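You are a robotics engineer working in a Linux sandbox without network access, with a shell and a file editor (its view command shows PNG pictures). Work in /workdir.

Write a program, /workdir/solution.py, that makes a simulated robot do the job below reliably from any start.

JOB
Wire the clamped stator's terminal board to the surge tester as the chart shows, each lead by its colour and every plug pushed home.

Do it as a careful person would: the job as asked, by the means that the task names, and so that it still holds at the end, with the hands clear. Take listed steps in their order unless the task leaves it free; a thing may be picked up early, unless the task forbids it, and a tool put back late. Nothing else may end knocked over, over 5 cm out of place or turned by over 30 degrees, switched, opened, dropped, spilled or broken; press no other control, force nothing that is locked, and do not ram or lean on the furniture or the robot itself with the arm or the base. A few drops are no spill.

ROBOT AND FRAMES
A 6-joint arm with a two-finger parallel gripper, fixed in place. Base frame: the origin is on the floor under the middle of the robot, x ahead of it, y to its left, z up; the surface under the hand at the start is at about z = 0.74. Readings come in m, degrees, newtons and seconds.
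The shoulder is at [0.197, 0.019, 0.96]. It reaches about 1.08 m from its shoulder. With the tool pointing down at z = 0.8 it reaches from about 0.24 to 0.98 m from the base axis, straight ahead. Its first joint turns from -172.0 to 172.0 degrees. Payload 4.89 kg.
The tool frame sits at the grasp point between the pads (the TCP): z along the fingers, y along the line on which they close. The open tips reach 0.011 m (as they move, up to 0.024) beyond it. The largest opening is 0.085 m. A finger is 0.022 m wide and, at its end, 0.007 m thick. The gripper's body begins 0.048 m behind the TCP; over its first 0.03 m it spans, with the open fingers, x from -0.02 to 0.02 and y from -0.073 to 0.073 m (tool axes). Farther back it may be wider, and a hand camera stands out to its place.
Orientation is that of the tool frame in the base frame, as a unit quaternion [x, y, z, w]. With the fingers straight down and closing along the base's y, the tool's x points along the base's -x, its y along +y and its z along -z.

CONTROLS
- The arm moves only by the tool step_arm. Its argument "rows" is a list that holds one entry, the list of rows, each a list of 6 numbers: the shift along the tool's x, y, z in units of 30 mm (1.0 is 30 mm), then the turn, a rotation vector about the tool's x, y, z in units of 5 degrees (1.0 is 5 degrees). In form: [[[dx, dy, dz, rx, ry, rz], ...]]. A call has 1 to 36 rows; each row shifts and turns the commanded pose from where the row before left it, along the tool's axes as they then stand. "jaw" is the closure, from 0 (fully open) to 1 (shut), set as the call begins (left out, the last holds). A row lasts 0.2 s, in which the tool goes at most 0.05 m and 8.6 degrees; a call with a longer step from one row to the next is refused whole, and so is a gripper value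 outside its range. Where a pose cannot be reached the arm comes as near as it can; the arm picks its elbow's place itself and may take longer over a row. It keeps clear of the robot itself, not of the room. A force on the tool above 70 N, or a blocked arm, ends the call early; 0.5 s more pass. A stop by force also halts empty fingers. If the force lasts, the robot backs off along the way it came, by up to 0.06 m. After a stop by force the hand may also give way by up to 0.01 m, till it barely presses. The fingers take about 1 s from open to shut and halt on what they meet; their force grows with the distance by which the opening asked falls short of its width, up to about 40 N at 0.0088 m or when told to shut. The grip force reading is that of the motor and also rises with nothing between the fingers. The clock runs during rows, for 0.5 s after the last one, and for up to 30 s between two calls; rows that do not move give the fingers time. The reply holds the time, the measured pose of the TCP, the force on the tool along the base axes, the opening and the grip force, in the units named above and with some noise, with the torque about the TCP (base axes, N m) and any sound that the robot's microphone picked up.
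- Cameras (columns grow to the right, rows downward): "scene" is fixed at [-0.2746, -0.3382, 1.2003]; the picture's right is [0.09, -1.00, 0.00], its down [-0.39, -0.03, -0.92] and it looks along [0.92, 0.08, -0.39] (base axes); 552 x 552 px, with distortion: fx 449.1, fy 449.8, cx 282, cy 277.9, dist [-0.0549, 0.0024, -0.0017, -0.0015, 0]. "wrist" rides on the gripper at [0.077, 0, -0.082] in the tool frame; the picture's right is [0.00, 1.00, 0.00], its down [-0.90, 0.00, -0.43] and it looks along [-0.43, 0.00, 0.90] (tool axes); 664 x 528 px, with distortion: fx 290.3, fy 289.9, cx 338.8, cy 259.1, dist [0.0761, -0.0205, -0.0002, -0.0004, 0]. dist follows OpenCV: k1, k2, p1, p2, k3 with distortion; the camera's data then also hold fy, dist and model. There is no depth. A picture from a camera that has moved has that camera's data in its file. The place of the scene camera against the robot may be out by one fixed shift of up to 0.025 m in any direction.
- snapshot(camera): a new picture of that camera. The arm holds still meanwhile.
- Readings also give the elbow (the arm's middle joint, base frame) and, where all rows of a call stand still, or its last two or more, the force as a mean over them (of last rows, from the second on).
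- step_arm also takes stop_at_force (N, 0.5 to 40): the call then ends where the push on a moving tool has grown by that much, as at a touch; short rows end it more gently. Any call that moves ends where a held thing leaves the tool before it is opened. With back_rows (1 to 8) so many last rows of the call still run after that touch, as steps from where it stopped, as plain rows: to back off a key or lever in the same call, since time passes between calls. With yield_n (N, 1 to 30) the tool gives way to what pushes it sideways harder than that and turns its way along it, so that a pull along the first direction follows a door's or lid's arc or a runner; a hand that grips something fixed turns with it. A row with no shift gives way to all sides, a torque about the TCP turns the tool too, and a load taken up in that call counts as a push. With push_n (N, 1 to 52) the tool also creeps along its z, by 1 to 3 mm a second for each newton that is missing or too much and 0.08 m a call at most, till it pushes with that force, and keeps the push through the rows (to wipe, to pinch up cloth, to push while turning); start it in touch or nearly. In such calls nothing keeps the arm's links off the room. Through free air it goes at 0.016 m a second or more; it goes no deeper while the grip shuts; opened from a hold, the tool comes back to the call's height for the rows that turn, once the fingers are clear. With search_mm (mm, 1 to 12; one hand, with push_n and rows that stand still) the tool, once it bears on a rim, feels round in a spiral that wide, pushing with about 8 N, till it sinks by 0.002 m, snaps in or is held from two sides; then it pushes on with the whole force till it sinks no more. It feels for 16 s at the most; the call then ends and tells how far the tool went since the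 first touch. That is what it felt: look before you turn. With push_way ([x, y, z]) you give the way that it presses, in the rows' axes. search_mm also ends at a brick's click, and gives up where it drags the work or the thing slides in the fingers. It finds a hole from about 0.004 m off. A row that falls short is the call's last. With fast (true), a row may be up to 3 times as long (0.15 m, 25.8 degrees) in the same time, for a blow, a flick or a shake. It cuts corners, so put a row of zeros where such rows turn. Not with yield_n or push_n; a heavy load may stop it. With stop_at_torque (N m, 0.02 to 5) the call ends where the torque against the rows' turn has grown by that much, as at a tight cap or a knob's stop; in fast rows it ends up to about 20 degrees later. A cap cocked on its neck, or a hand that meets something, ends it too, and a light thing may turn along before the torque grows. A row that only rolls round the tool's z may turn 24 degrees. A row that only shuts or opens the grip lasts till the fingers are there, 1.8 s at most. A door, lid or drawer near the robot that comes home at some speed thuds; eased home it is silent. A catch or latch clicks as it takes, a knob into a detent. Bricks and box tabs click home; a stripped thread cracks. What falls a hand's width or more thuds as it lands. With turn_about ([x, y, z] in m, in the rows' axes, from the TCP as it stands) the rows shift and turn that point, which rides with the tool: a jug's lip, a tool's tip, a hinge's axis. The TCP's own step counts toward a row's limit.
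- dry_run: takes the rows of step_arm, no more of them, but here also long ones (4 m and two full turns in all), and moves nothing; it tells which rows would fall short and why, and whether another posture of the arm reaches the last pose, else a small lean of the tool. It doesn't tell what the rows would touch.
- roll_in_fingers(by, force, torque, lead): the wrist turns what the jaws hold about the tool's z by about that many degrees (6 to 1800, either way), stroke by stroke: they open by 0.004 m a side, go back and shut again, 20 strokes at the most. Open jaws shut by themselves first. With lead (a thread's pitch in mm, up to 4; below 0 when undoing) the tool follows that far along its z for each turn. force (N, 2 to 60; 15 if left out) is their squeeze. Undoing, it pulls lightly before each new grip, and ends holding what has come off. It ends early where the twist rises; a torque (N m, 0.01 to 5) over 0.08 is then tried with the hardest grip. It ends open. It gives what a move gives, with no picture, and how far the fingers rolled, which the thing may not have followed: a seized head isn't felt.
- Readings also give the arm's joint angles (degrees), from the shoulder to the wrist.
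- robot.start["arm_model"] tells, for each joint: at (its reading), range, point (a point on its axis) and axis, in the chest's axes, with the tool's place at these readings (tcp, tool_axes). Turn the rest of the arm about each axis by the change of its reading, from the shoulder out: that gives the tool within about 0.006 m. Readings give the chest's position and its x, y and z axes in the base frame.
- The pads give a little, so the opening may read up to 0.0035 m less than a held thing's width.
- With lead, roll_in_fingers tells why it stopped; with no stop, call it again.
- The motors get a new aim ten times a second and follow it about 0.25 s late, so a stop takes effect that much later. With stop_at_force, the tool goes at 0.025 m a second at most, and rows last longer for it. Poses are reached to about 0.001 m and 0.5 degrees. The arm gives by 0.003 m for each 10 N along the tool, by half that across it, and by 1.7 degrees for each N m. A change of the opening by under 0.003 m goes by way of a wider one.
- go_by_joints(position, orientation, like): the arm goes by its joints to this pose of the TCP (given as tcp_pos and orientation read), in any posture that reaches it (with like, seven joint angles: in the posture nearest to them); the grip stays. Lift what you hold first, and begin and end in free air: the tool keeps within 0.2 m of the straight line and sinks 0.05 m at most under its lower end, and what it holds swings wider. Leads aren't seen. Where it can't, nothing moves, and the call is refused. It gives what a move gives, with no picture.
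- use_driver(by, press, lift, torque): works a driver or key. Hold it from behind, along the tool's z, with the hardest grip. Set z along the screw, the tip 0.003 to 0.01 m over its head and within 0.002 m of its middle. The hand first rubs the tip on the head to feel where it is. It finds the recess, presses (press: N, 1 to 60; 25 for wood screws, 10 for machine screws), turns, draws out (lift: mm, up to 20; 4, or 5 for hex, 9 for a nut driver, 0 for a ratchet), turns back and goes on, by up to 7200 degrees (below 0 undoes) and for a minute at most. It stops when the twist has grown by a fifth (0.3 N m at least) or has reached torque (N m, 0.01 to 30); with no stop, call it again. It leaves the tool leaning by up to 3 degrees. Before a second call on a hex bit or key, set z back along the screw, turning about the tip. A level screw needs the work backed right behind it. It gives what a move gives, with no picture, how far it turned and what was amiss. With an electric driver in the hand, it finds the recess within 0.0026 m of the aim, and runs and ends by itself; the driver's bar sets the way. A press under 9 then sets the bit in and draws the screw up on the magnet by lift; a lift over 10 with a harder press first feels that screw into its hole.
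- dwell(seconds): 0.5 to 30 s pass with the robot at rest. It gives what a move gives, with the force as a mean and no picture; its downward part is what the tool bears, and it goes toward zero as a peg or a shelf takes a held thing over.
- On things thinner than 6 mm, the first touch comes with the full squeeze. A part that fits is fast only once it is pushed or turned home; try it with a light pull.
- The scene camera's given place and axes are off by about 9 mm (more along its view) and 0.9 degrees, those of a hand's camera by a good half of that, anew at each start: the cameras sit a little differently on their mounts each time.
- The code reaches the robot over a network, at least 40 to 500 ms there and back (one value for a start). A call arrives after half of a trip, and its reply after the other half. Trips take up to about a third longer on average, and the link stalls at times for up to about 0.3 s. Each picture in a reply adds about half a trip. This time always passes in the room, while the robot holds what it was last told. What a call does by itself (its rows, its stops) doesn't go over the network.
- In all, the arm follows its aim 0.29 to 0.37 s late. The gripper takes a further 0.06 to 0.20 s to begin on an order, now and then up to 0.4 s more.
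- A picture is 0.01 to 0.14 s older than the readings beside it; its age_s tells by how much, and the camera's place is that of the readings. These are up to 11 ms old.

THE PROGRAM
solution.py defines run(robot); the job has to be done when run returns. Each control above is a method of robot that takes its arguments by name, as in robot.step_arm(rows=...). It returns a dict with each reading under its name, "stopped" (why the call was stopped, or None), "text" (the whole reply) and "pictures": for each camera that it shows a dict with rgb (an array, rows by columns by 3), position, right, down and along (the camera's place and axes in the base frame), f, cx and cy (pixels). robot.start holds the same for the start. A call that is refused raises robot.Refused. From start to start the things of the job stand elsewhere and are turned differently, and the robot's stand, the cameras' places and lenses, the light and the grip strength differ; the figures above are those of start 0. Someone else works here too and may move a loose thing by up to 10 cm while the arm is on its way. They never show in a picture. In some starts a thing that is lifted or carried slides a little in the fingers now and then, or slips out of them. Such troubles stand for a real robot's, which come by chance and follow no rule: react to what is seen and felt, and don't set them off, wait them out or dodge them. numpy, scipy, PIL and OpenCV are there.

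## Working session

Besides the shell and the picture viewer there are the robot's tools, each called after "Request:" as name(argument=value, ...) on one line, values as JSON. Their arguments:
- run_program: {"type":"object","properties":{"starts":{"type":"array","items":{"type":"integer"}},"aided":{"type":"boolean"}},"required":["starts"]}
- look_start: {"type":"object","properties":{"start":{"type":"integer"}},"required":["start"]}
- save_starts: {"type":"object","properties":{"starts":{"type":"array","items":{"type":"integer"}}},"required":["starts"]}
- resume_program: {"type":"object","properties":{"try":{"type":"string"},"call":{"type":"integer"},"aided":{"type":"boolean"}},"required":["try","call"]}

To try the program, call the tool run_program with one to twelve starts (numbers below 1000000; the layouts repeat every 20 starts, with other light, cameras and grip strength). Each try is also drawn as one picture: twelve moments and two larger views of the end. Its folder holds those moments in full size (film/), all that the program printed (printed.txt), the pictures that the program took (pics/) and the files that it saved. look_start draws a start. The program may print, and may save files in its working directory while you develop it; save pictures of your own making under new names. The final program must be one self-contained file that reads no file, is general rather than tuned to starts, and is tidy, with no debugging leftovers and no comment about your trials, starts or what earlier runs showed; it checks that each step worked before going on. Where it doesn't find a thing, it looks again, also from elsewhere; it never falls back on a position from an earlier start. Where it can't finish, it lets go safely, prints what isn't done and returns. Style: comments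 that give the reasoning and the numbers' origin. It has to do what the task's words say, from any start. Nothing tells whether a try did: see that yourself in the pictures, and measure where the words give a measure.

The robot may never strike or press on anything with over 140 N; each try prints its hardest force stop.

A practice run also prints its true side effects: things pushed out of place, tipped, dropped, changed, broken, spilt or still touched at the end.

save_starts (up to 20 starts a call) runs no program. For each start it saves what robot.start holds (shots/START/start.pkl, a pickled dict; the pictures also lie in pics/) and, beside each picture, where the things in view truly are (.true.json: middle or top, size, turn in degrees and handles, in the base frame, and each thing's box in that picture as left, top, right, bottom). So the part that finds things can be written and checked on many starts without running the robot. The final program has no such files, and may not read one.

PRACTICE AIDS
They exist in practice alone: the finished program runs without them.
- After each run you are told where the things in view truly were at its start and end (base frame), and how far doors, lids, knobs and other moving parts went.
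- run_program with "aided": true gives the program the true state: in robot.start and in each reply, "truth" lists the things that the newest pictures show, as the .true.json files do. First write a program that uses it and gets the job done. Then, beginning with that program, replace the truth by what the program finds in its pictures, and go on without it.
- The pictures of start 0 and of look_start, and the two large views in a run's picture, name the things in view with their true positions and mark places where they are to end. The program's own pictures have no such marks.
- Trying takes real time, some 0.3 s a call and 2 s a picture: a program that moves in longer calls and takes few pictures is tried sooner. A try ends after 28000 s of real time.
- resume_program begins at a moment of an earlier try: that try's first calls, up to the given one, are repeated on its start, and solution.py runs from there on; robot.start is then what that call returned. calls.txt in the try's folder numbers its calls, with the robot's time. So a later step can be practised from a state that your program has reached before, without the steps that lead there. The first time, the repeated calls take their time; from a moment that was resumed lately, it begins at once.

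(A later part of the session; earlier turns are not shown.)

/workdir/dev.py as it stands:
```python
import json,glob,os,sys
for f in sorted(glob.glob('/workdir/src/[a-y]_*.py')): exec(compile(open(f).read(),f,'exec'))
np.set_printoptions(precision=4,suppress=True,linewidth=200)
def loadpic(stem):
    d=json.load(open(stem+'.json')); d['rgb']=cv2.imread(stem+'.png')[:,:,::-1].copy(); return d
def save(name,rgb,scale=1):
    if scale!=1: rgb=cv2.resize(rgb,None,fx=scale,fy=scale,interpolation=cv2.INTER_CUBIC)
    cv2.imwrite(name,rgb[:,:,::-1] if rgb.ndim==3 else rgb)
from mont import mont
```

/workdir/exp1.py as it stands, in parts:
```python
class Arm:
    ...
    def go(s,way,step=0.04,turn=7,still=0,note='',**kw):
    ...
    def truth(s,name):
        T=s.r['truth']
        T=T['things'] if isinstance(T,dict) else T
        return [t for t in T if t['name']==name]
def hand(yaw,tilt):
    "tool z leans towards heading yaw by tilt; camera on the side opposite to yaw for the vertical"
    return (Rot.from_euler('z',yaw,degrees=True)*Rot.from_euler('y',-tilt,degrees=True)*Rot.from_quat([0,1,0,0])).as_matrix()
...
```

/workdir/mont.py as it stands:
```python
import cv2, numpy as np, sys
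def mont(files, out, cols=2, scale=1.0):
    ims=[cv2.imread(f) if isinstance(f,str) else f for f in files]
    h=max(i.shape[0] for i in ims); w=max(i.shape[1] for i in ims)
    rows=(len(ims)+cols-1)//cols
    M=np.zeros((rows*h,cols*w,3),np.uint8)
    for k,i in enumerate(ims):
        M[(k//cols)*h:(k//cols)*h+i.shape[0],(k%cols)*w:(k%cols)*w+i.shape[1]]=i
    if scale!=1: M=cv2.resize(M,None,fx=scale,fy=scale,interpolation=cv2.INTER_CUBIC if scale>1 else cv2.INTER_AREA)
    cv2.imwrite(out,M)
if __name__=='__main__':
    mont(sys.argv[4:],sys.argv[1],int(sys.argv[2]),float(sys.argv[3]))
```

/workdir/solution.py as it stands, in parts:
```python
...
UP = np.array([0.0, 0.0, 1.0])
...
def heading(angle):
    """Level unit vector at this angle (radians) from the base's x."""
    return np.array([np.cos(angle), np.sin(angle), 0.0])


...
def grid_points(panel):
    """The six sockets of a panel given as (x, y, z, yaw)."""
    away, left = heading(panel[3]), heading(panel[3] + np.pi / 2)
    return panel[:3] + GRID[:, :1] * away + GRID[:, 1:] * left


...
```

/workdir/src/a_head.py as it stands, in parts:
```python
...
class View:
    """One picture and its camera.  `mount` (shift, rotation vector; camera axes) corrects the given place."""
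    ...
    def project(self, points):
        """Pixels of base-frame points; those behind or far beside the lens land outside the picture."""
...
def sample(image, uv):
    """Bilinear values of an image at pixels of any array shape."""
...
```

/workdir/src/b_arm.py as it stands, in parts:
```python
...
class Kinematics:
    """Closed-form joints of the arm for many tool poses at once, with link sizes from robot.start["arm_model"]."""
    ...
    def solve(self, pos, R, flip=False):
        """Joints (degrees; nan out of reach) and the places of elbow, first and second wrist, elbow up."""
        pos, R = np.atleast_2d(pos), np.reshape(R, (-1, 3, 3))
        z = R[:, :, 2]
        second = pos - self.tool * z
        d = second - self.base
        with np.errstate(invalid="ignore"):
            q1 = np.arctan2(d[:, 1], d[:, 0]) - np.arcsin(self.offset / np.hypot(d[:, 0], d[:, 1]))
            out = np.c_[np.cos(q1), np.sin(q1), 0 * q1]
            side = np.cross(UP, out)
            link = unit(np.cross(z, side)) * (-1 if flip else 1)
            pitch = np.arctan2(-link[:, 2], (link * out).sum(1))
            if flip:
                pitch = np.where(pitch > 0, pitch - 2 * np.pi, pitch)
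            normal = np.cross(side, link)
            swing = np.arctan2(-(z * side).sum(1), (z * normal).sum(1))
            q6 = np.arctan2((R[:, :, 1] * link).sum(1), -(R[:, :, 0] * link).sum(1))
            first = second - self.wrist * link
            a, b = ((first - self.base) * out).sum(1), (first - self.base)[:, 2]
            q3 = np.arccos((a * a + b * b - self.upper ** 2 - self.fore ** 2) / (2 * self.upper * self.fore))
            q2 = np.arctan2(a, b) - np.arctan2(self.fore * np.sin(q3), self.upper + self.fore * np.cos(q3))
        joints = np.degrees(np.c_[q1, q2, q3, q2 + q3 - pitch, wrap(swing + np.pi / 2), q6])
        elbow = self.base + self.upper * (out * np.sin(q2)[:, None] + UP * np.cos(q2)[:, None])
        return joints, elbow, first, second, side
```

Request:
run_program(starts=[0], aided=true)

```text
start 0: the program ran to its end; ended at 48 s after 34 calls; force stops 0; side effects: none; picture: runs/004_start0/film.png
truly, at the start (base frame, m): red test lead middle [0.843, -0.057, 0.743]; red plug middle [0.945, -0.153, 0.747], turned -141.0 degrees; red plug middle [0.915, -0.177, 0.747], turned -141.0 degrees; yellow test lead middle [0.428, -0.403, 0.743]; yellow plug middle [0.515, -0.515, 0.747], turned -155.0 degrees; yellow plug middle [0.48, -0.531, 0.747], turned -155.0 degrees; blue test lead middle [0.74, 0.011, 0.743]; blue plug middle [0.798, -0.117, 0.747], turned -164.0 degrees; black test lead middle [0.409, -0.512, 0.745]; black plug middle [0.493, -0.624, 0.747], turned -154.0 degrees; black plug middle [0.458, -0.641, 0.747], turned -154.0 degrees; white test lead middle [0.833, 0.153, 0.743]; white plug middle [0.9, 0.03, 0.747], turned -159.0 degrees; white plug middle [0.864, 0.016, 0.747], turned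 -159.0 degrees; green test lead middle [0.258, -0.487, 0.743]; green plug middle [0.394, -0.523, 0.747], turned -113.0 degrees
truly, at the end (base frame, m): red test lead middle [0.843, -0.057, 0.743]; red plug middle [0.945, -0.153, 0.747], turned -141.0 degrees; red plug middle [0.915, -0.177, 0.747], turned -141.0 degrees; yellow test lead middle [0.428, -0.403, 0.743]; yellow plug middle [0.515, -0.515, 0.747], turned -155.0 degrees; yellow plug middle [0.48, -0.531, 0.747], turned -155.0 degrees; blue test lead middle [0.74, 0.011, 0.743]; blue plug middle [0.798, -0.117, 0.747], turned -164.0 degrees; blue plug middle [0.761, -0.128, 0.747], turned -164.0 degrees; black test lead middle [0.409, -0.512, 0.745]; black plug middle [0.493, -0.624, 0.747], turned -154.0 degrees; black plug middle [0.458, -0.641, 0.747], turned -154.0 degrees; white test lead middle [0.833, 0.153, 0.743]; white plug middle [0.9, 0.03, 0.747], turned -159.0 degrees; white plug middle [0.864, 0.016, 0.747], turned -159.0 degrees; green test lead middle [0.258, -0.487, 0.743]
], 'yaw': -155.0, 'tilt': 90, 'foot_top_z': [0.74, 0.755]}, {'name': 'yellow plug', 'centre': [0.48, -0.531, 0.747], 'size': [0.015, 0.015, 0.058], 'yaw': -155.0, 'tilt': 90, 'foot_top_z': [0.739, 0.755]}]
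h0.024 t 36.1 err [ 0.7  0.1 -0.4] [-0.14  0.14  0.  ] F [-0.7, 0.3, 0.1] w 0.0 29.3 [-50.8, 35.9, 0.0, 136.3, 216.9, 86.0, -4.2] None ['mean force: [0.38, -0.24, 0.03]']
[{'name': 'yellow plug', 'centre': [0.515, -0.515, 0.747], 'size': [0.015, 0.015, 0.058], 'yaw': -155.0, 'tilt': 90, 'foot_top_z': [0.74, 0.755]}, {'name': 'yellow plug', 'centre': [0.48, -0.531, 0.747], 'size': [0.015, 0.015, 0.058], 'yaw': -155.0, 'tilt': 90, 'foot_top_z': [0.739, 0.755]}]
h0.022 t 37.8 err [ 0.9  0.1 -0.2] [ 0.03  0.18 -0.07] F [0.4, -0.1, 0.2] w 0.0 28.6 [-50.8, 36.3, 0.0, 136.2, 217.3, 86.0, -4.2] None ['mean force: [0.26, -0.27, 0.12]']
[{'name': 'yellow plug', 'centre': [0.515, -0.515, 0.747], 'size': [0.015, 0.015, 0.058], 'yaw': -155.0, 'tilt': 90, 'foot_top_z': [0.74, 0.755]}, {'name': 'yellow plug', 'centre': [0.48, -0.531, 0.747], 'size': [0.015, 0.015, 0.058], 'yaw': -155.0, 'tilt': 90, 'foot_top_z': [0.739, 0.755]}]
h0.02 t 39.4 err [ 0.7 -0.9 -0.5] [-0.14  0.14  0.  ] F [-0.2, 0.6, -0.4] w 0.0 29.1 [-50.9, 36.7, 0.0, 136.1, 217.5, 85.9, -4.3] None ['mean force: [-0.1, 0.01, -0.38]']
[{'name': 'yellow plug', 'centre': [0.515, -0.515, 0.747], 'size': [0.015, 0.015, 0.058], 'yaw': -155.0, 'tilt': 90, 'foot_top_z': [0.74, 0.755]}, {'name': 'yellow plug', 'centre': [0.48, -0.531, 0.747], 'size': [0.015, 0.015, 0.058], 'yaw': -155.0, 'tilt': 90, 'foot_top_z': [0.739, 0.755]}]
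h0.018 t 41.1 err [ 0.7 -0.1 -0.5] [-0.14  0.14  0.  ] F [-0.1, -0.1, -0.2] w 0.0 29.1 [-50.8, 37.0, 0.0, 136.1, 218.0, 86.0, -4.2] None ['mean force: [0.25, 0.07, -0.11]']
[{'name': 'yellow plug', 'centre': [0.515, -0.515, 0.747], 'size': [0.015, 0.015, 0.058], 'yaw': -155.0, 'tilt': 90, 'foot_top_z': [0.74, 0.755]}, {'name': 'yellow plug', 'centre': [0.48, -0.531, 0.747], 'size': [0.015, 0.015, 0.058], 'yaw': -155.0, 'tilt': 90, 'foot_top_z': [0.739, 0.755]}]
open t 43.0 err [ 0.7 -0.1 -0.5] [-0.14  0.14  0.  ] F [0.1, 0.1, 0.4] w 0.03 0.0 [-50.8, 37.0, 0.0, 136.1, 218.0, 86.0, -4.2] None ['mean force: [0.18, 0.16, 0.01]']
back t 44.3 err [-1.1 -1.2 -1.6] [0.19 0.01 0.02] F [-0.3, 0.2, -0.4] w 0.03 0.1 [-52.1, 27.1, 0.0, 143.5, 215.3, 84.9, -4.9] None []
look t 47.7 err [ 0.  -0.1  3.6] [-0.21 -0.39 -0.29] F [0.2, -0.1, -0.2] w 0.03 0.1 [-50.5, 27.3, 0.0, 73.4, 76.1, 92.0, -4.8] None []
```

```bash
cd /workdir; cut -c1-330 runs/004_start0/printed.txt | grep -v "^\[{" | head -20; ls runs/004_start0/pics/*.png;  python3 mont.py v/a.png 3 0.8 $(ls runs/004_start0/pics/*.png | tail -n +3 | head -6)
```

```text
[[-82.1956219    0.2755194  104.98686659 105.26238598  90.
  -82.1956219 ]] [[ -62.30310015   47.47257418  118.93523696  211.37606379   91.90664395
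  -178.09229949]] [[-62.30310015  39.73758827  95.677734   360.38357493 -91.90664395
    1.90770051]]
above t 5.6 err [-3.6  1.3  2.6] [ 1.    0.51 -3.23] F [0.6, 0.0, -0.3] w 0.0352 0.1 [-61.5, 29.2, 0.0, 120.2, 193.1, 94.6, -175.2] None ['out of reach, approached as far as the arm can: row 24 (row 24: joint 6 at its end (1 is at the shoulder); short by 0.005 m and 3.0 degrees)']
near t 7.2 err [-0.7  1.5 50.9] [ 0.67 -0.16 -2.72] F [-0.2, 0.4, 0.2] w 0.0352 0.2 [-61.5, 35.4, 0.0, 120.4, 200.2, 94.0, -175.3] None ['out of reach, approached as far as the arm can: row 2 (row 2: joint 6 at its end (1 is at the shoulder); short by 0.021 m and 2.0 degrees)']
still t 8.6 err [-0.1  0.   0. ] [0. 0. 0.] F [0.3, -0.1, 0.1] w 0.0352 0.0 [-61.5, 35.3, 0.0, 120.4, 200.1, 94.0, -175.3] None ['mean force: [0.06, -0.04, 0.07]']
down t 11.2 err [ 0.9  1.8 45.9] [ 0.65 -0.73 -2.13] F [0.6, -0.5, 0.1] w 0.0352 0.0 [-61.6, 40.5, 0.0, 120.0, 205.1, 93.2, -175.4] None ['out of reach, approached as far as the arm can: row 2 (row 2: joint 6 at its end (1 is at the shoulder); short by 0.018 m and 2.0 degrees)']
still t 12.7 err [ 0.9  1.8 45.9] [ 0.65 -0.73 -2.13] F [0.1, -0.2, 0.3] w 0.0352 0.0 [-61.6, 40.5, 0.0, 120.0, 205.1, 93.2, -175.4] None ['mean force: [-0.08, -0.4, -0.03]']
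shut t 14.3 err [ 0.9  1.8 45.9] [ 0.65 -0.73 -2.13] F [-0.2, 0.2, 0.6] w 0.0 28.7 [-61.6, 40.5, 0.0, 120.0, 205.1, 93.2, -175.4] None ['mean force: [-0.01, -0.02, 0.06]']
lift t 16.3 err [  3.4   1.2 -27. ] [ 0.41 -0.82 -2.03] F [-0.2, 0.0, 0.3] w 0.0 29.8 [-61.5, 36.8, 0.0, 120.1, 201.7, 93.3, -175.3] None ['out of reach, approached as far as the arm can: row 2 (row 2: joint 6 at its end (1 is at the shoulder); short by 0.028 m and 2.0 degrees)']
half t 20.7 err [ 0.1  1.2 -0.1] [ 0.14 -0.07  0.02] F [-0.8, 0.4, 0.4] w 0.0 28.1 [-57.2, 22.0, 0.0, 96.6, 118.4, 89.9, -92.2] None []
over t 25.5 err [ 0.8 -0.5 -0.6] [-0.14  0.14  0.  ] F [-0.5, 0.5, 0.7] w 0.0 28.9 [-50.9, 29.0, 0.0, 136.6, 210.5, 86.0, -4.2] None ['mean force: [-0.14, 0.18, 0.36]']
h0.042 t 27.8 err [ 0.8 -0.1 -0.6] [ 0.03  0.18 -0.07] F [-0.5, 0.3, 0.4] w 0.0 29.1 [-50.8, 32.5, 0.0, 136.5, 213.8, 86.0, -4.2] None ['mean force: [0.01, 0.03, -0.08]']
h0.038 t 29.4 err [ 0.8 -0.  -0.6] [-0.14  0.14  0.  ] F [-0.6, -0.6, -0.2] w 0.0 29.0 [-50.8, 33.2, 0.0, 136.5, 214.5, 86.0, -4.2] None ['mean force: [0.04, 0.24, -0.17]']
h0.034 t 31.1 err [ 0.9 -0.8 -0.6] [-0.14  0.14  0.  ] F [-0.1, 1.1, -0.8] w 0.0 28.4 [-50.9, 34.0, 0.0, 136.4, 215.2, 85.9, -4.3] None ['mean force: [0.11, -0.19, 0.06]']
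h0.03 t 32.7 err [ 0.8 -0.5 -0.8] [-0.14  0.14  0.  ] F [0.1, 0.5, 0.4] w 0.0 28.6 [-50.9, 34.8, 0.0, 136.3, 215.9, 85.9, -4.3] None ['mean force: [0.2, -0.15, 0.14]']
h0.027 t 34.4 err [ 0.6 -0.3 -0.3] [-0.14  0.14  0.  ] F [-0.9, 0.4, 0.1] w 0.0 29.2 [-50.8, 35.3, 0.0, 136.3, 216.4, 86.0, -4.2] None ['mean force: [-0.21, 0.19, 0.12]']
h0.024 t 36.1 err [ 0.7  0.1 -0.4] [-0.14  0.14  0.  ] F [-0.7, 0.3, 0.1] w 0.0 29.3 [-50.8, 35.9, 0.0, 136.3, 216.9, 86.0, -4.2] None ['mean force: [0.38, -0.24, 0.03]']
h0.022 t 37.8 err [ 0.9  0.1 -0.2] [ 0.03  0.18 -0.07] F [0.4, -0.1, 0.2] w 0.0 28.6 [-50.8, 36.3, 0.0, 136.2, 217.3, 86.0, -4.2] None ['mean force: [0.26, -0.27, 0.12]']
runs/004_start0/pics/000_scene.png
runs/004_start0/pics/000_wrist.png
runs/004_start0/pics/003_wrist.png
runs/004_start0/pics/006_wrist.png
runs/004_start0/pics/011_wrist.png
runs/004_start0/pics/012_scene.png
runs/004_start0/pics/014_wrist.png
runs/004_start0/pics/017_scene.png
runs/004_start0/pics/019_scene.png
runs/004_start0/pics/020_wrist.png
runs/004_start0/pics/032_wrist.png
runs/004_start0/pics/036_wrist.png
runs/004_start0/pics/037_scene.png
runs/004_start0/pics/039_wrist.png
runs/004_start0/pics/040_scene.png
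```

View /workdir/v/a.png

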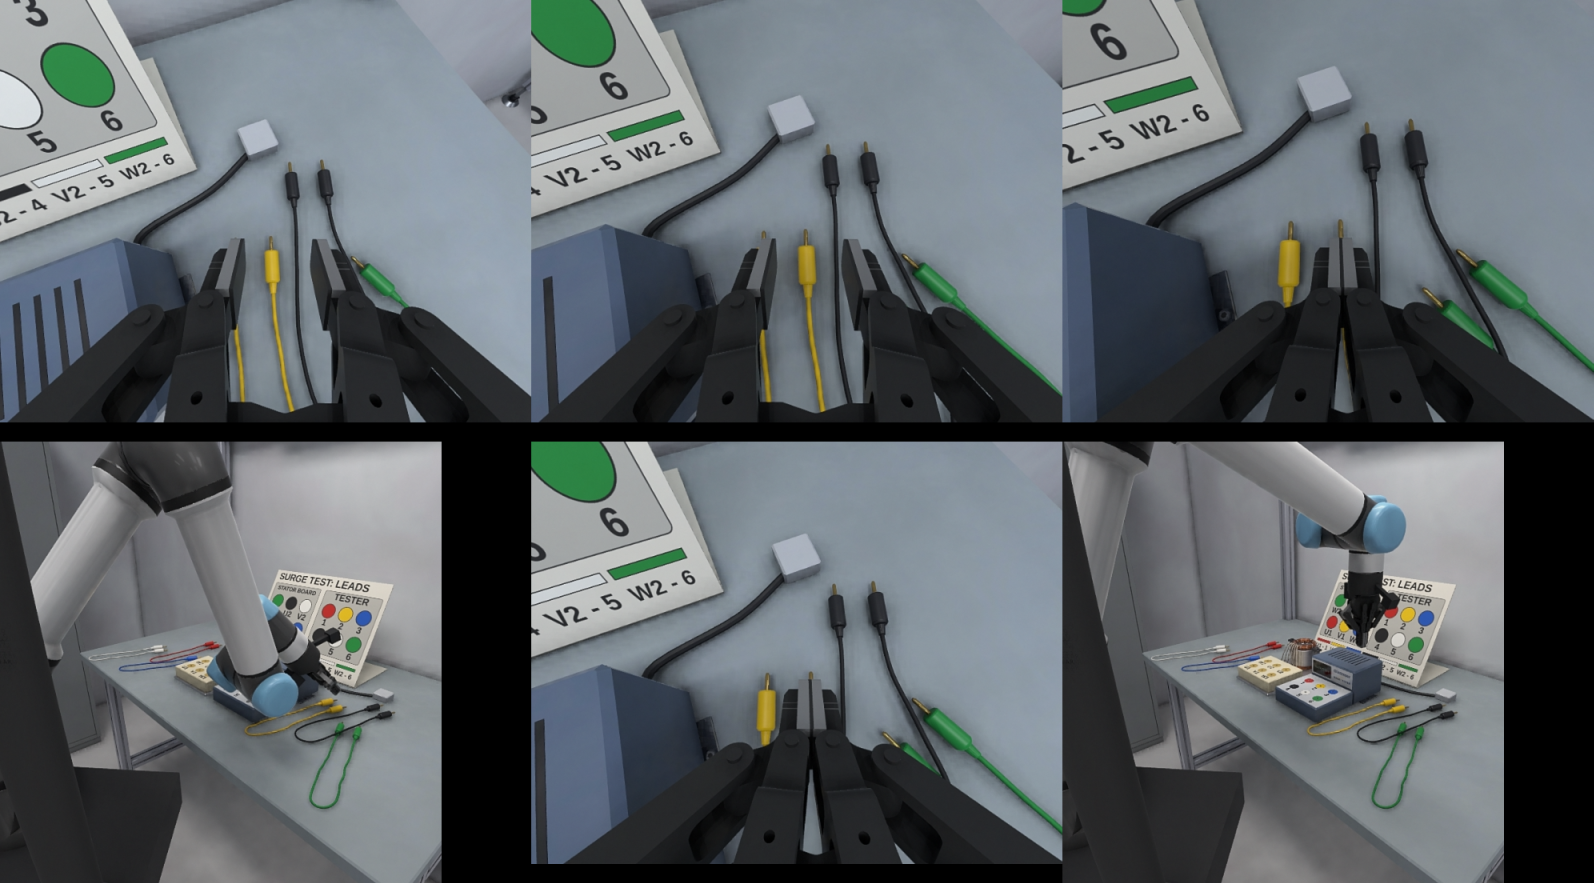

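```bash
cd /workdir; python3 - <<'E'
s=open('src/b_arm.py').read()
s=s.replace("""            if flip:
                pitch = np.where(pitch > 0, pitch - 2 * np.pi, pitch)
""","""            if flip:
                pitch %= 2 * np.pi
""")
open('src/b_arm.py','w').write(s)
s=open('exp1.py').read()
s=s[:s.index('def hand(')]
open('exp0.py','w').write(s+'''
def hand(yaw,tilt,roll=0):
    return (Rot.from_euler('z',yaw,degrees=True)*Rot.from_euler('y',-tilt,degrees=True)*Rot.from_quat([0,1,0,0])*Rot.from_euler('z',roll,degrees=True)).as_matrix()
def arc(p0,a0,p1,a1,n=8,G=np.zeros(3)):
    out=[]
    for f in np.linspace(0,1,n+1)[1:]:
        R=hand(*(np.array(a0)*(1-f)+np.array(a1)*f)); out.append((p0+(p1-p0)*f-R@G,R))
    return out
def gpoint(th):
    t=np.radians(th); p=np.array([np.sin(t),0,np.cos(t)]); n=np.array([np.cos(t),0,-np.sin(t)])
    return np.array([-0.011,0,0.024])+0.0065*n+0.0065*(np.tan(t)-1/np.tan(t))/2*p
''')
E
cat > exp2.py <<'E'
def run(robot):
    A=Arm(robot); K=Kinematics(robot.start)
    panels=[np.array([ 0.6457, -0.1895,  0.7828, -0.7851]), np.array([ 0.5142, -0.321 ,  0.7825, -0.7856])]
    S=np.vstack([grid_points(p) for p in panels])
    th=35
    G=gpoint(th)
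    yaw=-65; c=np.array([0.480,-0.531,0.7475])
    g=c+heading(np.radians(yaw))*(0.013-0.023)
    p=np.array([0.35,-0.42,1.05]); a=(-55,45,180); R=hand(*a)
    q=K.solve(p,R,True)[0][0]; print(q)
    A.r=robot.go_by_joints(position=list(p),orientation=list(Rot.from_matrix(R).as_quat()),like=[float(v) for v in np.insert(q,2,0)])
    print(A.r['text'])
    robot.snapshot(camera='scene');robot.snapshot(camera='wrist')
    ag=(yaw,90-th,180); R=hand(*ag)
    t=np.array([0.30,-0.56,0.7475])
    A.go(arc(p+hand(*a)@G,a,t+UP*0.015,ag,G=G),note='table',jaw=1-0.015/0.085,still=2)
    for h in (0.004,0.002,0.001,0,-0.001,-0.002,-0.003):
        A.go([(t+UP*h-R@G,R)],note=f'touch{h}',still=3,frommeas=False)
    A.go([(t+UP*0.05-R@G,R),(g+UP*0.05-R@G,R)],note='above',jaw=0.62,still=2)
    robot.snapshot(camera='wrist')
    A.go([(g-R@G,R)],note='down',still=2,step=0.012)
    robot.snapshot(camera='wrist')
    A.go([],still=1,jaw=1.0,note='shut',frommeas=False)
    robot.snapshot(camera='wrist'); robot.snapshot(camera='scene')
    A.go([(g+UP*0.10-R@G,R)],note='lift')
    robot.snapshot(camera='wrist')
    print(A.truth('yellow plug'), A.r['tcp_pos'],A.r['orientation'])
    s=S[7]
    ai=(-25,th,0)
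    q=K.solve(s+UP*0.06-hand(*ai)@G,hand(*ai),True)[0][0]; print(q)
    ai=(-25,th,360 if q[5]>0 else 0)
    am=(np.array(ai)+ag)/2; m=g*.5+s*.5+UP*0.14
    A.go(arc(g+UP*0.10,ag,m,am,G=G),note='half')
    robot.snapshot(camera='scene')
    A.go(arc(m,am,s+UP*0.06,ai,G=G),note='over',still=2)
    robot.snapshot(camera='scene');robot.snapshot(camera='wrist')
    print(A.truth('yellow plug'), A.r['tcp_pos'],A.r['orientation'],s)
    R=hand(*ai)
    for h in (0.042,0.038,0.034,0.030,0.027,0.024,0.022,0.020,0.018):
        A.go([(s+UP*h-R@G,R)],note=f'h{h}',still=3,frommeas=False)
        print(A.truth('yellow plug'))
    robot.snapshot(camera='wrist')
    A.go([],still=1,jaw=0.65,note='open',frommeas=False)
    A.go([(A.pos-R[:,2]*0.06,R)],note='back')
    robot.snapshot(camera='wrist');robot.snapshot(camera='scene')
    A.go(arc(A.pos,ai,np.array([0.45,-0.3,1.0]),(-45,35,180)),note='look')
    robot.snapshot(camera='wrist');robot.snapshot(camera='scene')
E
cat src/[a-y]_*.py exp0.py exp2.py > solution.py
```

```text
(no output)
```

Request:
run_program(starts=[0], aided=true)

```text
start 0: the program ran to its end; ended at 64 s after 42 calls; force stops 0; side effects: none; picture: runs/005_start0/film.png
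truly, at the start (base frame, m): red test lead middle [0.843, -0.057, 0.743]; red plug middle [0.945, -0.153, 0.747], turned -141.0 degrees; red plug middle [0.915, -0.177, 0.747], turned -141.0 degrees; yellow test lead middle [0.428, -0.403, 0.743]; yellow plug middle [0.515, -0.515, 0.747], turned -155.0 degrees; yellow plug middle [0.48, -0.531, 0.747], turned -155.0 degrees; blue test lead middle [0.74, 0.011, 0.743]; blue plug middle [0.798, -0.117, 0.747], turned -164.0 degrees; black test lead middle [0.409, -0.512, 0.745]; black plug middle [0.493, -0.624, 0.747], turned -154.0 degrees; black plug middle [0.458, -0.641, 0.747], turned -154.0 degrees; white test lead middle [0.833, 0.153, 0.743]; white plug middle [0.9, 0.03, 0.747], turned -159.0 degrees; white plug middle [0.864, 0.016, 0.747], turned -159.0 degrees; green test lead middle [0.258, -0.487, 0.743]; green plug middle [0.394, -0.523, 0.747], turned -113.0 degrees
truly, at the end (base frame, m): red test lead middle [0.843, -0.057, 0.743]; red plug middle [0.945, -0.153, 0.747], turned -141.0 degrees; red plug middle [0.915, -0.177, 0.747], turned -141.0 degrees; yellow test lead middle [0.47, -0.359, 0.774]; yellow plug middle [0.527, -0.514, 0.748], turned -161.0 degrees; yellow plug middle [0.533, -0.339, 0.794], turned 56.0 degrees; blue test lead middle [0.74, 0.011, 0.743]; blue plug middle [0.798, -0.117, 0.747], turned -164.0 degrees; blue plug middle [0.761, -0.128, 0.747], turned -164.0 degrees; black test lead middle [0.409, -0.512, 0.745]; black plug middle [0.493, -0.624, 0.747], turned -154.0 degrees; black plug middle [0.458, -0.641, 0.747], turned -154.0 degrees; white test lead middle [0.833, 0.153, 0.743]; white plug middle [0.9, 0.03, 0.747], turned -159.0 degrees; white plug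 middle [0.864, 0.016, 0.747], turned -159.0 degrees; green test lead middle [0.258, -0.487, 0.743]
90, 'foot_top_z': [0.74, 0.755]}, {'name': 'yellow plug', 'centre': [0.533, -0.339, 0.8], 'size': [0.015, 0.015, 0.058], 'yaw': 56.0, 'tilt': 1, 'foot_top_z': [0.771, 0.83]}]
h0.024 t 48.3 err [-1.5  0.9  1.5] [0.01 0.06 0.04] F [-2.4, 2.4, 6.6] w 0.0149 40.0 [-57.7, 28.8, 0.0, 103.7, -17.1, -72.0, 152.2] None ['mean force: [-2.72, 2.19, 6.57]']
[{'name': 'yellow plug', 'centre': [0.528, -0.513, 0.748], 'size': [0.015, 0.015, 0.058], 'yaw': 19.0, 'tilt': 90, 'foot_top_z': [0.74, 0.755]}, {'name': 'yellow plug', 'centre': [0.533, -0.339, 0.799], 'size': [0.015, 0.015, 0.058], 'yaw': 56.0, 'tilt': 1, 'foot_top_z': [0.769, 0.828]}]
h0.022 t 50.0 err [-1.3  0.7  2.7] [ 0.07 -0.18  0.09] F [-3.2, 2.3, 8.6] w 0.0149 39.4 [-57.8, 28.8, 0.0, 103.8, -16.8, -71.8, 152.2] None ['mean force: [-2.68, 2.34, 9.15]']
[{'name': 'yellow plug', 'centre': [0.528, -0.513, 0.748], 'size': [0.015, 0.015, 0.058], 'yaw': 19.0, 'tilt': 90, 'foot_top_z': [0.74, 0.755]}, {'name': 'yellow plug', 'centre': [0.533, -0.339, 0.798], 'size': [0.015, 0.015, 0.058], 'yaw': 56.0, 'tilt': 1, 'foot_top_z': [0.768, 0.827]}]
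h0.02 t 51.6 err [-1.4  0.7  3.9] [-0.07 -0.29  0.04] F [-2.7, 2.4, 11.8] w 0.0149 39.9 [-57.9, 28.9, 0.0, 103.9, -16.5, -71.6, 152.2] None ['mean force: [-2.69, 2.55, 12.11]']
[{'name': 'yellow plug', 'centre': [0.528, -0.513, 0.748], 'size': [0.015, 0.015, 0.058], 'yaw': 19.0, 'tilt': 90, 'foot_top_z': [0.74, 0.755]}, {'name': 'yellow plug', 'centre': [0.533, -0.339, 0.797], 'size': [0.015, 0.015, 0.058], 'yaw': 56.0, 'tilt': 1, 'foot_top_z': [0.768, 0.826]}]
h0.018 t 53.2 err [-1.1  0.8  3. ] [-0.04 -0.15  0.06] F [-1.9, 2.0, 8.5] w 0.0149 39.0 [-57.8, 29.2, 0.0, 104.0, -16.3, -71.7, 152.2] None ['mean force: [-2.75, 2.76, 9.09]', 'heard: snap']
[{'name': 'yellow plug', 'centre': [0.528, -0.513, 0.748], 'size': [0.015, 0.015, 0.058], 'yaw': 19.0, 'tilt': 90, 'foot_top_z': [0.74, 0.755]}, {'name': 'yellow plug', 'centre': [0.533, -0.339, 0.794], 'size': [0.015, 0.015, 0.058], 'yaw': 56.0, 'tilt': 2, 'foot_top_z': [0.765, 0.823]}]
open t 55.6 err [-1.1  0.9  3. ] [-0.02 -0.05  0.05] F [0.9, -0.2, 0.5] w 0.0297 0.0 [-57.8, 29.1, 0.0, 104.0, -16.3, -71.9, 152.2] None ['mean force: [0.21, -0.1, 0.19]']
back t 56.8 err [ 0.2 -0.9 -5.3] [-0.04 -0.15  0.06] F [-0.2, -0.2, -0.1] w 0.0297 0.0 [-60.5, 22.1, 0.0, 107.8, -20.3, -70.5, 149.7] None []
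look t 63.1 err [ 1.1 -0.3  3.3] [-0.13  0.03  0.07] F [0.3, -0.5, 0.2] w 0.0297 0.0 [-56.7, 5.4, 0.0, 103.2, -36.8, -83.4, -9.8] None []
```

```bash
cd /workdir; R=$(ls -d runs/* | tail -1); cut -c1-420 $R/printed.txt | sed "s/'size': \[0.015, 0.015, 0.058\], //g; s/'name': 'yellow plug', //g" | grep -v "^chest\|^truth";  python3 mont.py v/a.png 4 0.75 $(ls $R/pics/*.png | tail -n +3)
```

```text
[-78.83602871   0.71591708 103.49973866 -33.33500927 -73.3959331
 -17.34893701]
time_s: 4.4
tcp_pos: [0.3496, -0.4197, 1.0501]
orientation: [0.821, -0.425, 0.34, 0.175]
wrist_force: [0.6, -0.1, -0.3]
wrist_torque: [0.01, 0.0, -0.04]
width: 0.0851
gripper_force: 0.0
joint angles: [-79.0, 0.7, 0.0, 103.5, -33.5, -73.0, -17.6]
elbow: [0.0698, -0.0037, 1.3832]
table t 7.9 err [-0.8 -1.6 -0.2] [-0.22  0.06 -0.38] F [-0.8, -0.2, 0.4] w 0.0146 0.1 [-87.3, 31.3, 0.0, 115.1, 19.5, -72.2, -13.1] None ['mean force: [0.06, -0.72, -0.21]']
touch0.004 t 9.6 err [-0.7 -1.6 -0.3] [-0.19  0.11 -0.32] F [0.2, 0.5, 0.8] w 0.0146 0.1 [-87.3, 32.7, 0.0, 115.2, 21.0, -72.2, -13.1] None ['mean force: [0.08, -0.03, -0.09]']
touch0.002 t 11.2 err [-0.6 -1.8 -0.3] [-0.19  0.11 -0.32] F [0.1, 0.6, -0.5] w 0.0146 0.0 [-87.3, 32.9, 0.0, 115.2, 21.3, -72.2, -13.1] None ['mean force: [0.0, 0.25, 0.07]']
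touch0.001 t 12.8 err [-0.6 -1.8  0.7] [-0.22  0.06 -0.38] F [-0.2, -0.2, 0.2] w 0.0146 0.1 [-87.3, 32.9, 0.0, 115.2, 21.3, -72.2, -13.1] None ['mean force: [0.18, -0.01, -0.03]']
touch0 t 14.5 err [-1.  -0.9  0. ] [-0.22  0.06 -0.38] F [0.3, 0.3, -0.3] w 0.0146 0.0 [-87.3, 33.1, 0.0, 115.4, 21.6, -72.2, -13.1] None ['mean force: [-0.13, -0.05, 0.22]']
touch-0.001 t 16.2 err [-1.  -0.9  1. ] [-0.22  0.06 -0.38] F [0.3, -0.1, -0.5] w 0.0146 0.0 [-87.3, 33.1, 0.0, 115.4, 21.6, -72.2, -13.1] None ['mean force: [0.04, 0.5, 0.09]']
touch-0.002 t 17.8 err [-0.9 -0.7  1.2] [-0.25  0.02 -0.29] F [0.0, -0.8, 0.5] w 0.0146 0.1 [-87.3, 33.2, 0.0, 115.4, 21.7, -72.2, -13.1] None ['mean force: [0.15, 0.16, 0.47]']
touch-0.003 t 19.5 err [-1.  -0.7  2.1] [-0.38 -0.08 -0.23] F [-0.4, 0.5, 6.5] w 0.0146 0.5 [-87.3, 33.2, 0.0, 115.5, 22.1, -72.0, -13.1] None ['mean force: [-0.14, 0.64, 5.75]']
above t 22.2 err [ 1.6  2.1 -3.3] [ 0.16  0.   -0.3 ] F [0.2, 0.8, -1.0] w 0.0322 0.0 [-61.7, 33.4, 0.0, 103.0, 11.2, -92.8, 2.1] None ['mean force: [-0.01, 0.43, -0.09]']
down t 24.6 err [-1.3 -1.4  1.8] [0.12 0.03 0.14] F [-0.3, -0.2, 0.4] w 0.0322 0.1 [-62.5, 38.1, 0.0, 103.8, 16.7, -91.8, 1.4] None ['mean force: [0.01, -0.02, 0.08]']
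shut t 26.6 err [-1.3 -1.4  1.8] [0.12 0.03 0.14] F [0.1, -0.9, -0.4] w 0.0149 39.5 [-62.5, 38.1, 0.0, 103.8, 16.7, -91.8, 1.4] None ['mean force: [0.15, -0.07, -0.02]']
lift t 28.7 err [ 1.1 -0.2 -0.1] [0.12 0.03 0.14] F [-0.7, -0.6, -0.6] w 0.0149 40.3 [-62.1, 28.5, 0.0, 100.9, 4.2, -92.1, 1.6] None []
[{'centre': [0.518, -0.514, 0.748], 'yaw': -155.0, 'tilt': 90, 'foot_top_z': [0.738, 0.757]}, {'centre': [0.481, -0.531, 0.846], 'yaw': -156.0, 'tilt': 90, 'foot_top_z': [0.837, 0.854]}] [0.4722, -0.5122, 0.8637] [0.749, -0.476, 0.389, 0.247]
[-57.65632845  25.81366208 101.93604785 -21.73007509 -71.97083114
 152.30030277]
half t 33.0 err [ 0.3 -0.6 -0.7] [-0.09  0.15 -0.04] F [-1.3, 0.5, -1.1] w 0.0149 40.1 [-62.6, 20.6, 0.0, 100.1, -15.7, -77.8, 77.2] None []
over t 37.8 err [-0.7  0.6 -0.1] [0.01 0.06 0.04] F [-0.2, -0.3, -0.9] w 0.0149 40.2 [-57.7, 25.8, 0.0, 102.1, -21.7, -72.0, 152.2] None ['mean force: [0.07, 0.14, 0.23]']
[{'centre': [0.529, -0.513, 0.748], 'yaw': 18.0, 'tilt': 90, 'foot_top_z': [0.739, 0.757]}, {'centre': [0.534, -0.339, 0.833], 'yaw': 56.0, 'tilt': 1, 'foot_top_z': [0.804, 0.862]}] [0.5171, -0.3319, 0.8534] [0.206, 0.931, -0.065, 0.293] [ 0.53258107 -0.33938849  0.7825    ]
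h0.042 t 40.1 err [-1.3  0.3  0.2] [-0.15  0.21 -0.14] F [-0.8, 0.4, -0.4] w 0.0149 39.4 [-57.7, 27.2, 0.0, 103.0, -19.3, -72.1, 152.3] None ['mean force: [0.0, -0.45, -0.54]']
[{'centre': [0.528, -0.513, 0.748], 'yaw': 19.0, 'tilt': 90, 'foot_top_z': [0.739, 0.756]}, {'centre': [0.533, -0.34, 0.815], 'yaw': 56.0, 'tilt': 1, 'foot_top_z': [0.786, 0.844]}]
h0.038 t 41.7 err [-1.2  0.2 -0.1] [-0.15  0.21 -0.14] F [0.5, -0.4, -0.6] w 0.0149 39.5 [-57.7, 27.6, 0.0, 103.1, -18.7, -72.1, 152.3] None ['mean force: [0.0, -0.42, -0.4]']
[{'centre': [0.528, -0.513, 0.748], 'yaw': 19.0, 'tilt': 90, 'foot_top_z': [0.74, 0.756]}, {'centre': [0.533, -0.34, 0.811], 'yaw': 56.0, 'tilt': 1, 'foot_top_z': [0.782, 0.84]}]
h0.034 t 43.4 err [-1.6  0.3 -0.1] [-0.07  0.08 -0.1 ] F [-0.7, 0.5, 1.0] w 0.0149 39.8 [-57.7, 28.0, 0.0, 103.3, -18.3, -72.1, 152.3] None ['mean force: [-0.4, 0.41, -0.01]']
[{'centre': [0.528, -0.513, 0.748], 'yaw': 19.0, 'tilt': 90, 'foot_top_z': [0.74, 0.756]}, {'centre': [0.533, -0.34, 0.807], 'yaw': 56.0, 'tilt': 1, 'foot_top_z': [0.778, 0.836]}]
h0.03 t 45.0 err [-1.9  0.9  1.1] [-0.02 -0.05  0.05] F [-0.6, 1.6, 3.8] w 0.0149 39.8 [-57.8, 28.2, 0.0, 103.6, -17.8, -72.0, 152.2] None ['mean force: [-0.56, 1.21, 2.79]']
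[{'centre': [0.528, -0.513, 0.748], 'yaw': 19.0, 'tilt': 90, 'foot_top_z': [0.74, 0.755]}, {'centre': [0.532, -0.339, 0.804], 'yaw': 56.0, 'tilt': 1, 'foot_top_z': [0.775, 0.833]}]
h0.027 t 46.7 err [-1.6  0.9  0.8] [ 0.07  0.16 -0.07] F [-3.0, 1.7, 1.7] w 0.0149 39.2 [-57.7, 28.6, 0.0, 103.5, -17.6, -72.1, 152.2] None ['mean force: [-2.13, 2.17, 2.76]']
[{'centre': [0.528, -0.513, 0.748], 'yaw': 19.0, 'tilt': 90, 'foot_top_z': [0.74, 0.755]}, {'centre': [0.533, -0.339, 0.8], 'yaw': 56.0, 'tilt': 1, 'foot_top_z': [0.771, 0.83]}]
h0.024 t 48.3 err [-1.5  0.9  1.5] [0.01 0.06 0.04] F [-2.4, 2.4, 6.6] w 0.0149 40.0 [-57.7, 28.8, 0.0, 103.7, -17.1, -72.0, 152.2] None ['mean force: [-2.72, 2.19, 6.57]']
[{'centre': [0.528, -0.513, 0.748], 'yaw': 19.0, 'tilt': 90, 'foot_top_z': [0.74, 0.755]}, {'centre': [0.533, -0.339, 0.799], 'yaw': 56.0, 'tilt': 1, 'foot_top_z': [0.769, 0.828]}]
h0.022 t 50.0 err [-1.3  0.7  2.7] [ 0.07 -0.18  0.09] F [-3.2, 2.3, 8.6] w 0.0149 39.4 [-57.8, 28.8, 0.0, 103.8, -16.8, -71.8, 152.2] None ['mean force: [-2.68, 2.34, 9.15]']
[{'centre': [0.528, -0.513, 0.748], 'yaw': 19.0, 'tilt': 90, 'foot_top_z': [0.74, 0.755]}, {'centre': [0.533, -0.339, 0.798], 'yaw': 56.0, 'tilt': 1, 'foot_top_z': [0.768, 0.827]}]
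h0.02 t 51.6 err [-1.4  0.7  3.9] [-0.07 -0.29  0.04] F [-2.7, 2.4, 11.8] w 0.0149 39.9 [-57.9, 28.9, 0.0, 103.9, -16.5, -71.6, 152.2] None ['mean force: [-2.69, 2.55, 12.11]']
[{'centre': [0.528, -0.513, 0.748], 'yaw': 19.0, 'tilt': 90, 'foot_top_z': [0.74, 0.755]}, {'centre': [0.533, -0.339, 0.797], 'yaw': 56.0, 'tilt': 1, 'foot_top_z': [0.768, 0.826]}]
h0.018 t 53.2 err [-1.1  0.8  3. ] [-0.04 -0.15  0.06] F [-1.9, 2.0, 8.5] w 0.0149 39.0 [-57.8, 29.2, 0.0, 104.0, -16.3, -71.7, 152.2] None ['mean force: [-2.75, 2.76, 9.09]', 'heard: snap']
[{'centre': [0.528, -0.513, 0.748], 'yaw': 19.0, 'tilt': 90, 'foot_top_z': [0.74, 0.755]}, {'centre': [0.533, -0.339, 0.794], 'yaw': 56.0, 'tilt': 2, 'foot_top_z': [0.765, 0.823]}]
open t 55.6 err [-1.1  0.9  3. ] [-0.02 -0.05  0.05] F [0.9, -0.2, 0.5] w 0.0297 0.0 [-57.8, 29.1, 0.0, 104.0, -16.3, -71.9, 152.2] None ['mean force: [0.21, -0.1, 0.19]']
back t 56.8 err [ 0.2 -0.9 -5.3] [-0.04 -0.15  0.06] F [-0.2, -0.2, -0.1] w 0.0297 0.0 [-60.5, 22.1, 0.0, 107.8, -20.3, -70.5, 149.7] None []
look t 63.1 err [ 1.1 -0.3  3.3] [-0.13  0.03  0.07] F [0.3, -0.5, 0.2] w 0.0297 0.0 [-56.7, 5.4, 0.0, 103.2, -36.8, -83.4, -9.8] None []
```

View /workdir/v/a.png

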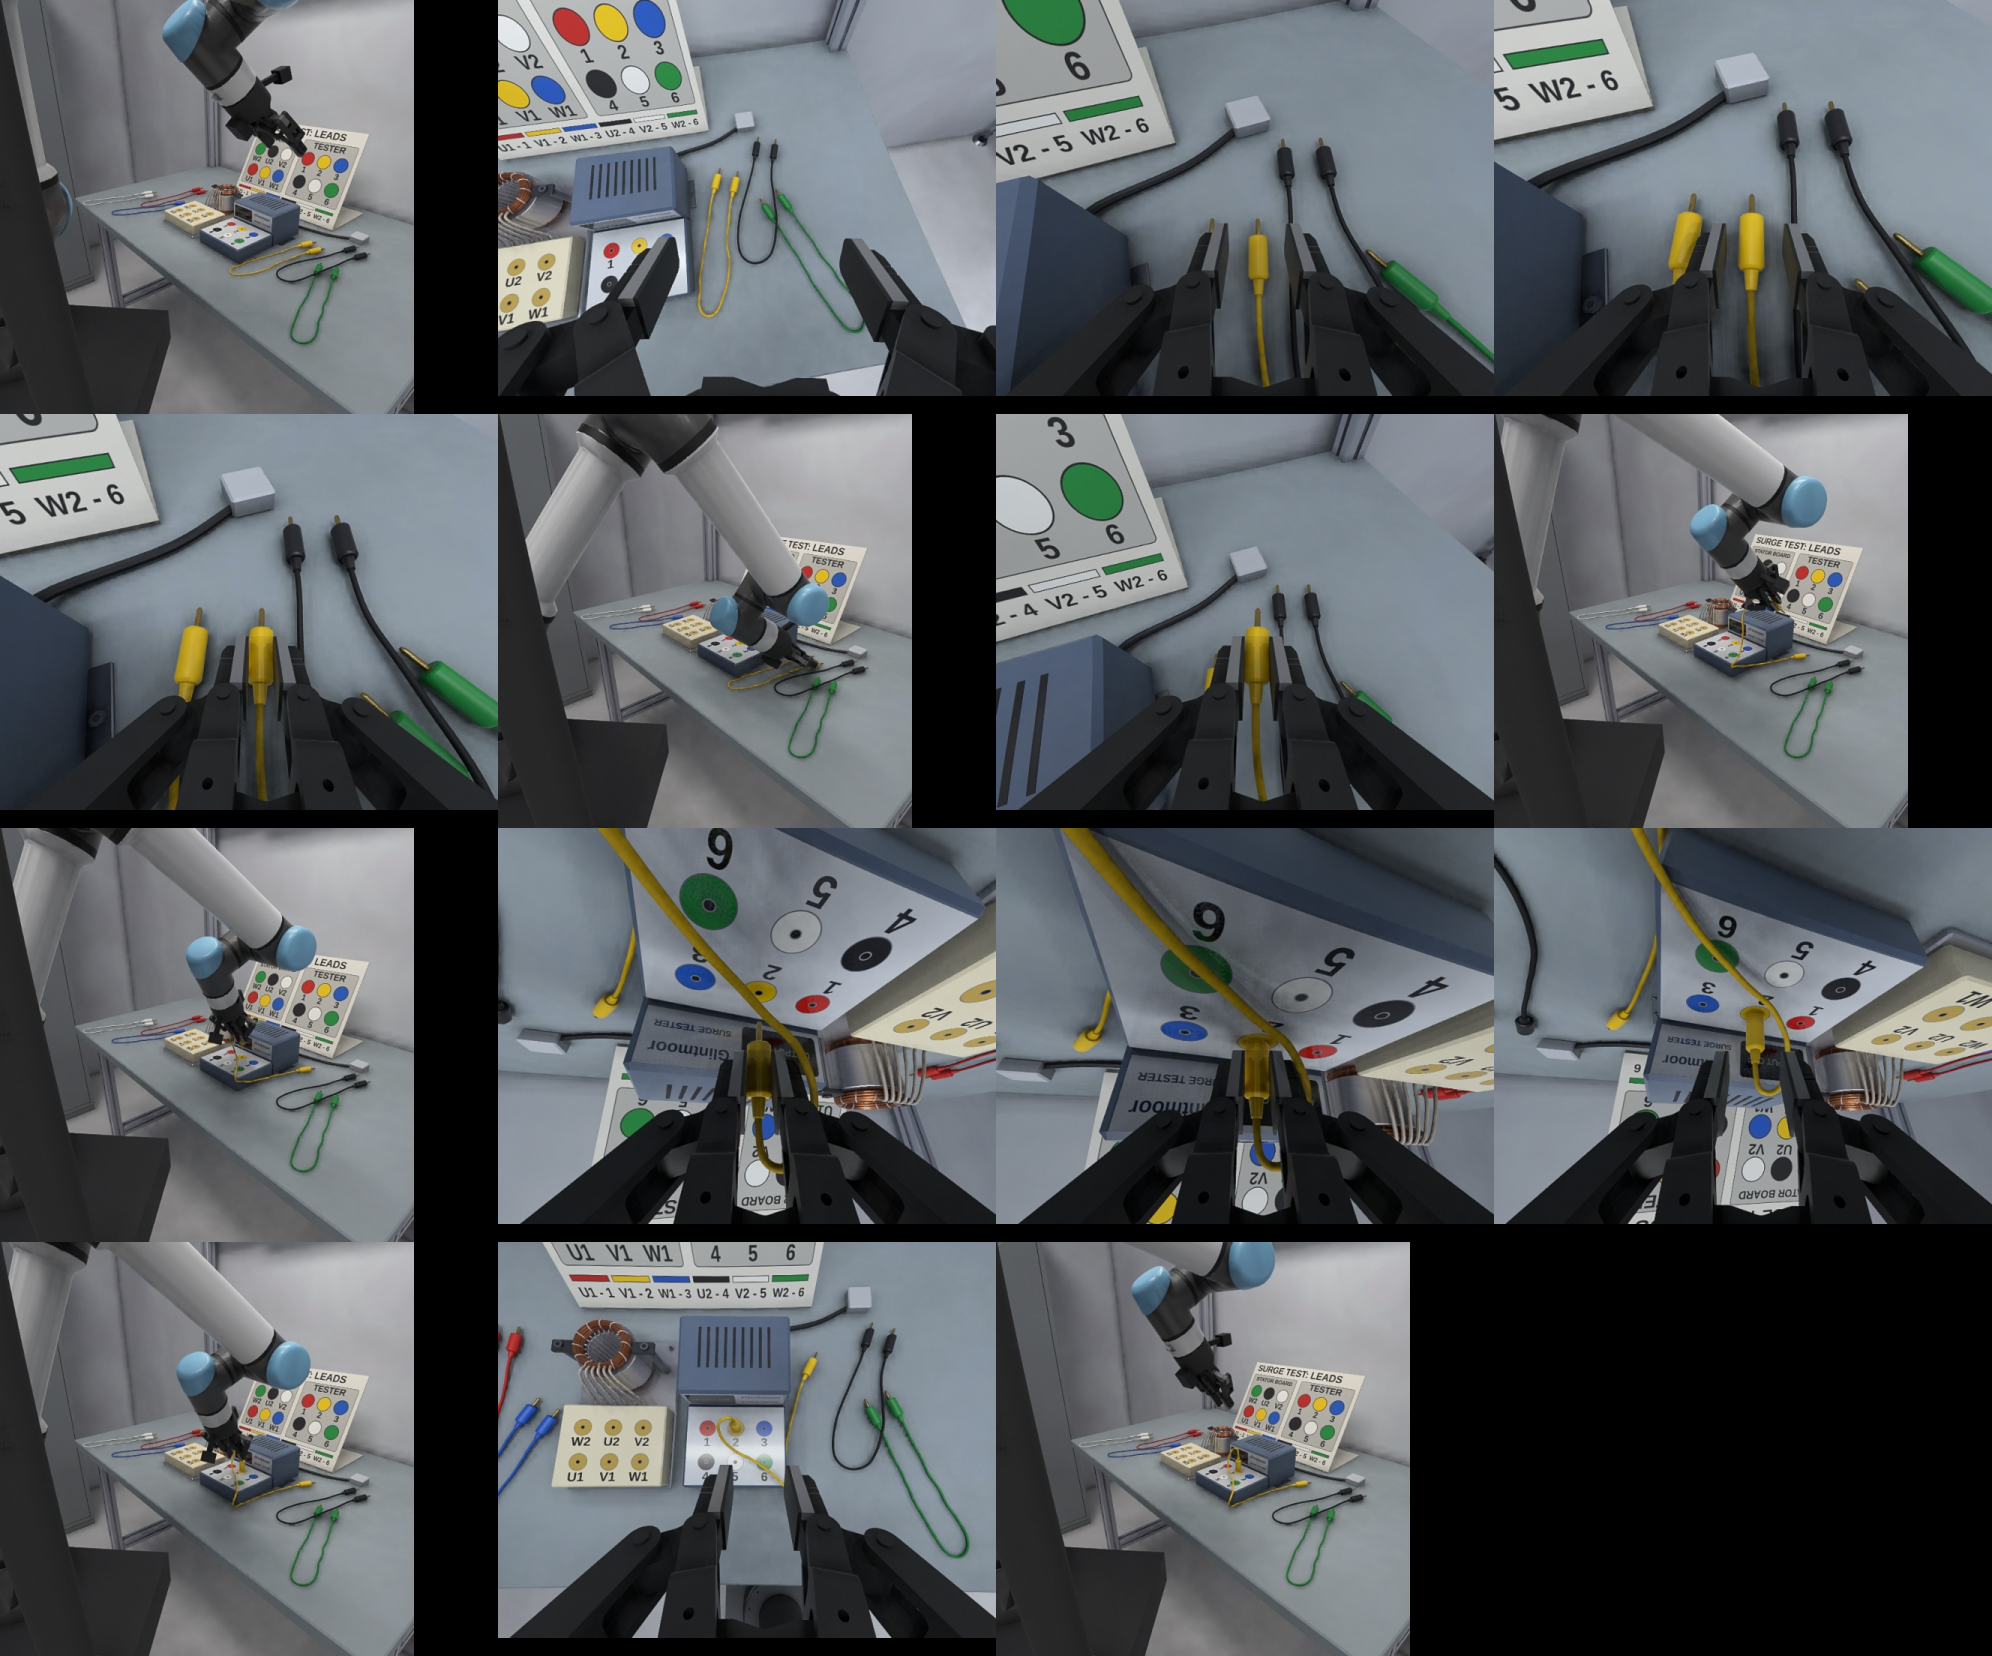

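```bash
cd /workdir; python3 - <<'E'
from dev import *
m=np.r_[-0.0036,0.0003,-0.0005,np.radians([-0.1193,-0.3843,-0.2903])]
import glob
fs=sorted(glob.glob('runs/005_start0/pics/*wrist.png')); print([f[-13:-10] for f in fs])
O=np.array([(0.6457+0.5142)/2,(-0.1895-0.321)/2,0]); U=heading(-0.7853); L=heading(-0.7853+np.pi/2)
ims=[]
for f,z in ((fs[-1],0.74),(fs[-1],0.83)):
    v=View(loadpic(f[:-4]),m)
    u,l=np.meshgrid(np.arange(0.35,-0.25,-0.001),np.arange(0.35,-0.45,-0.001),indexing='ij')
    P=O+u[...,None]*U+l[...,None]*L+UP*z
    im=sample(v.rgb,v.project(P)).copy()
    for k in range(0,800,50):
        cv2.line(im,(k,0),(k,599),(255,0,255) if k==350 else (90,90,90),1); cv2.line(im,(0,k),(799,k),(255,0,255) if k==350 else (90,90,90),1)
    ims.append(im[:,:,::-1])
ims.append(cv2.imread(fs[-1])); ims.append(cv2.imread(fs[1]))
mont(ims,'v/a.png',2)
E
```

```text
['000', '003', '015', '018', '020', '023', '029', '041', '045', '049']
```

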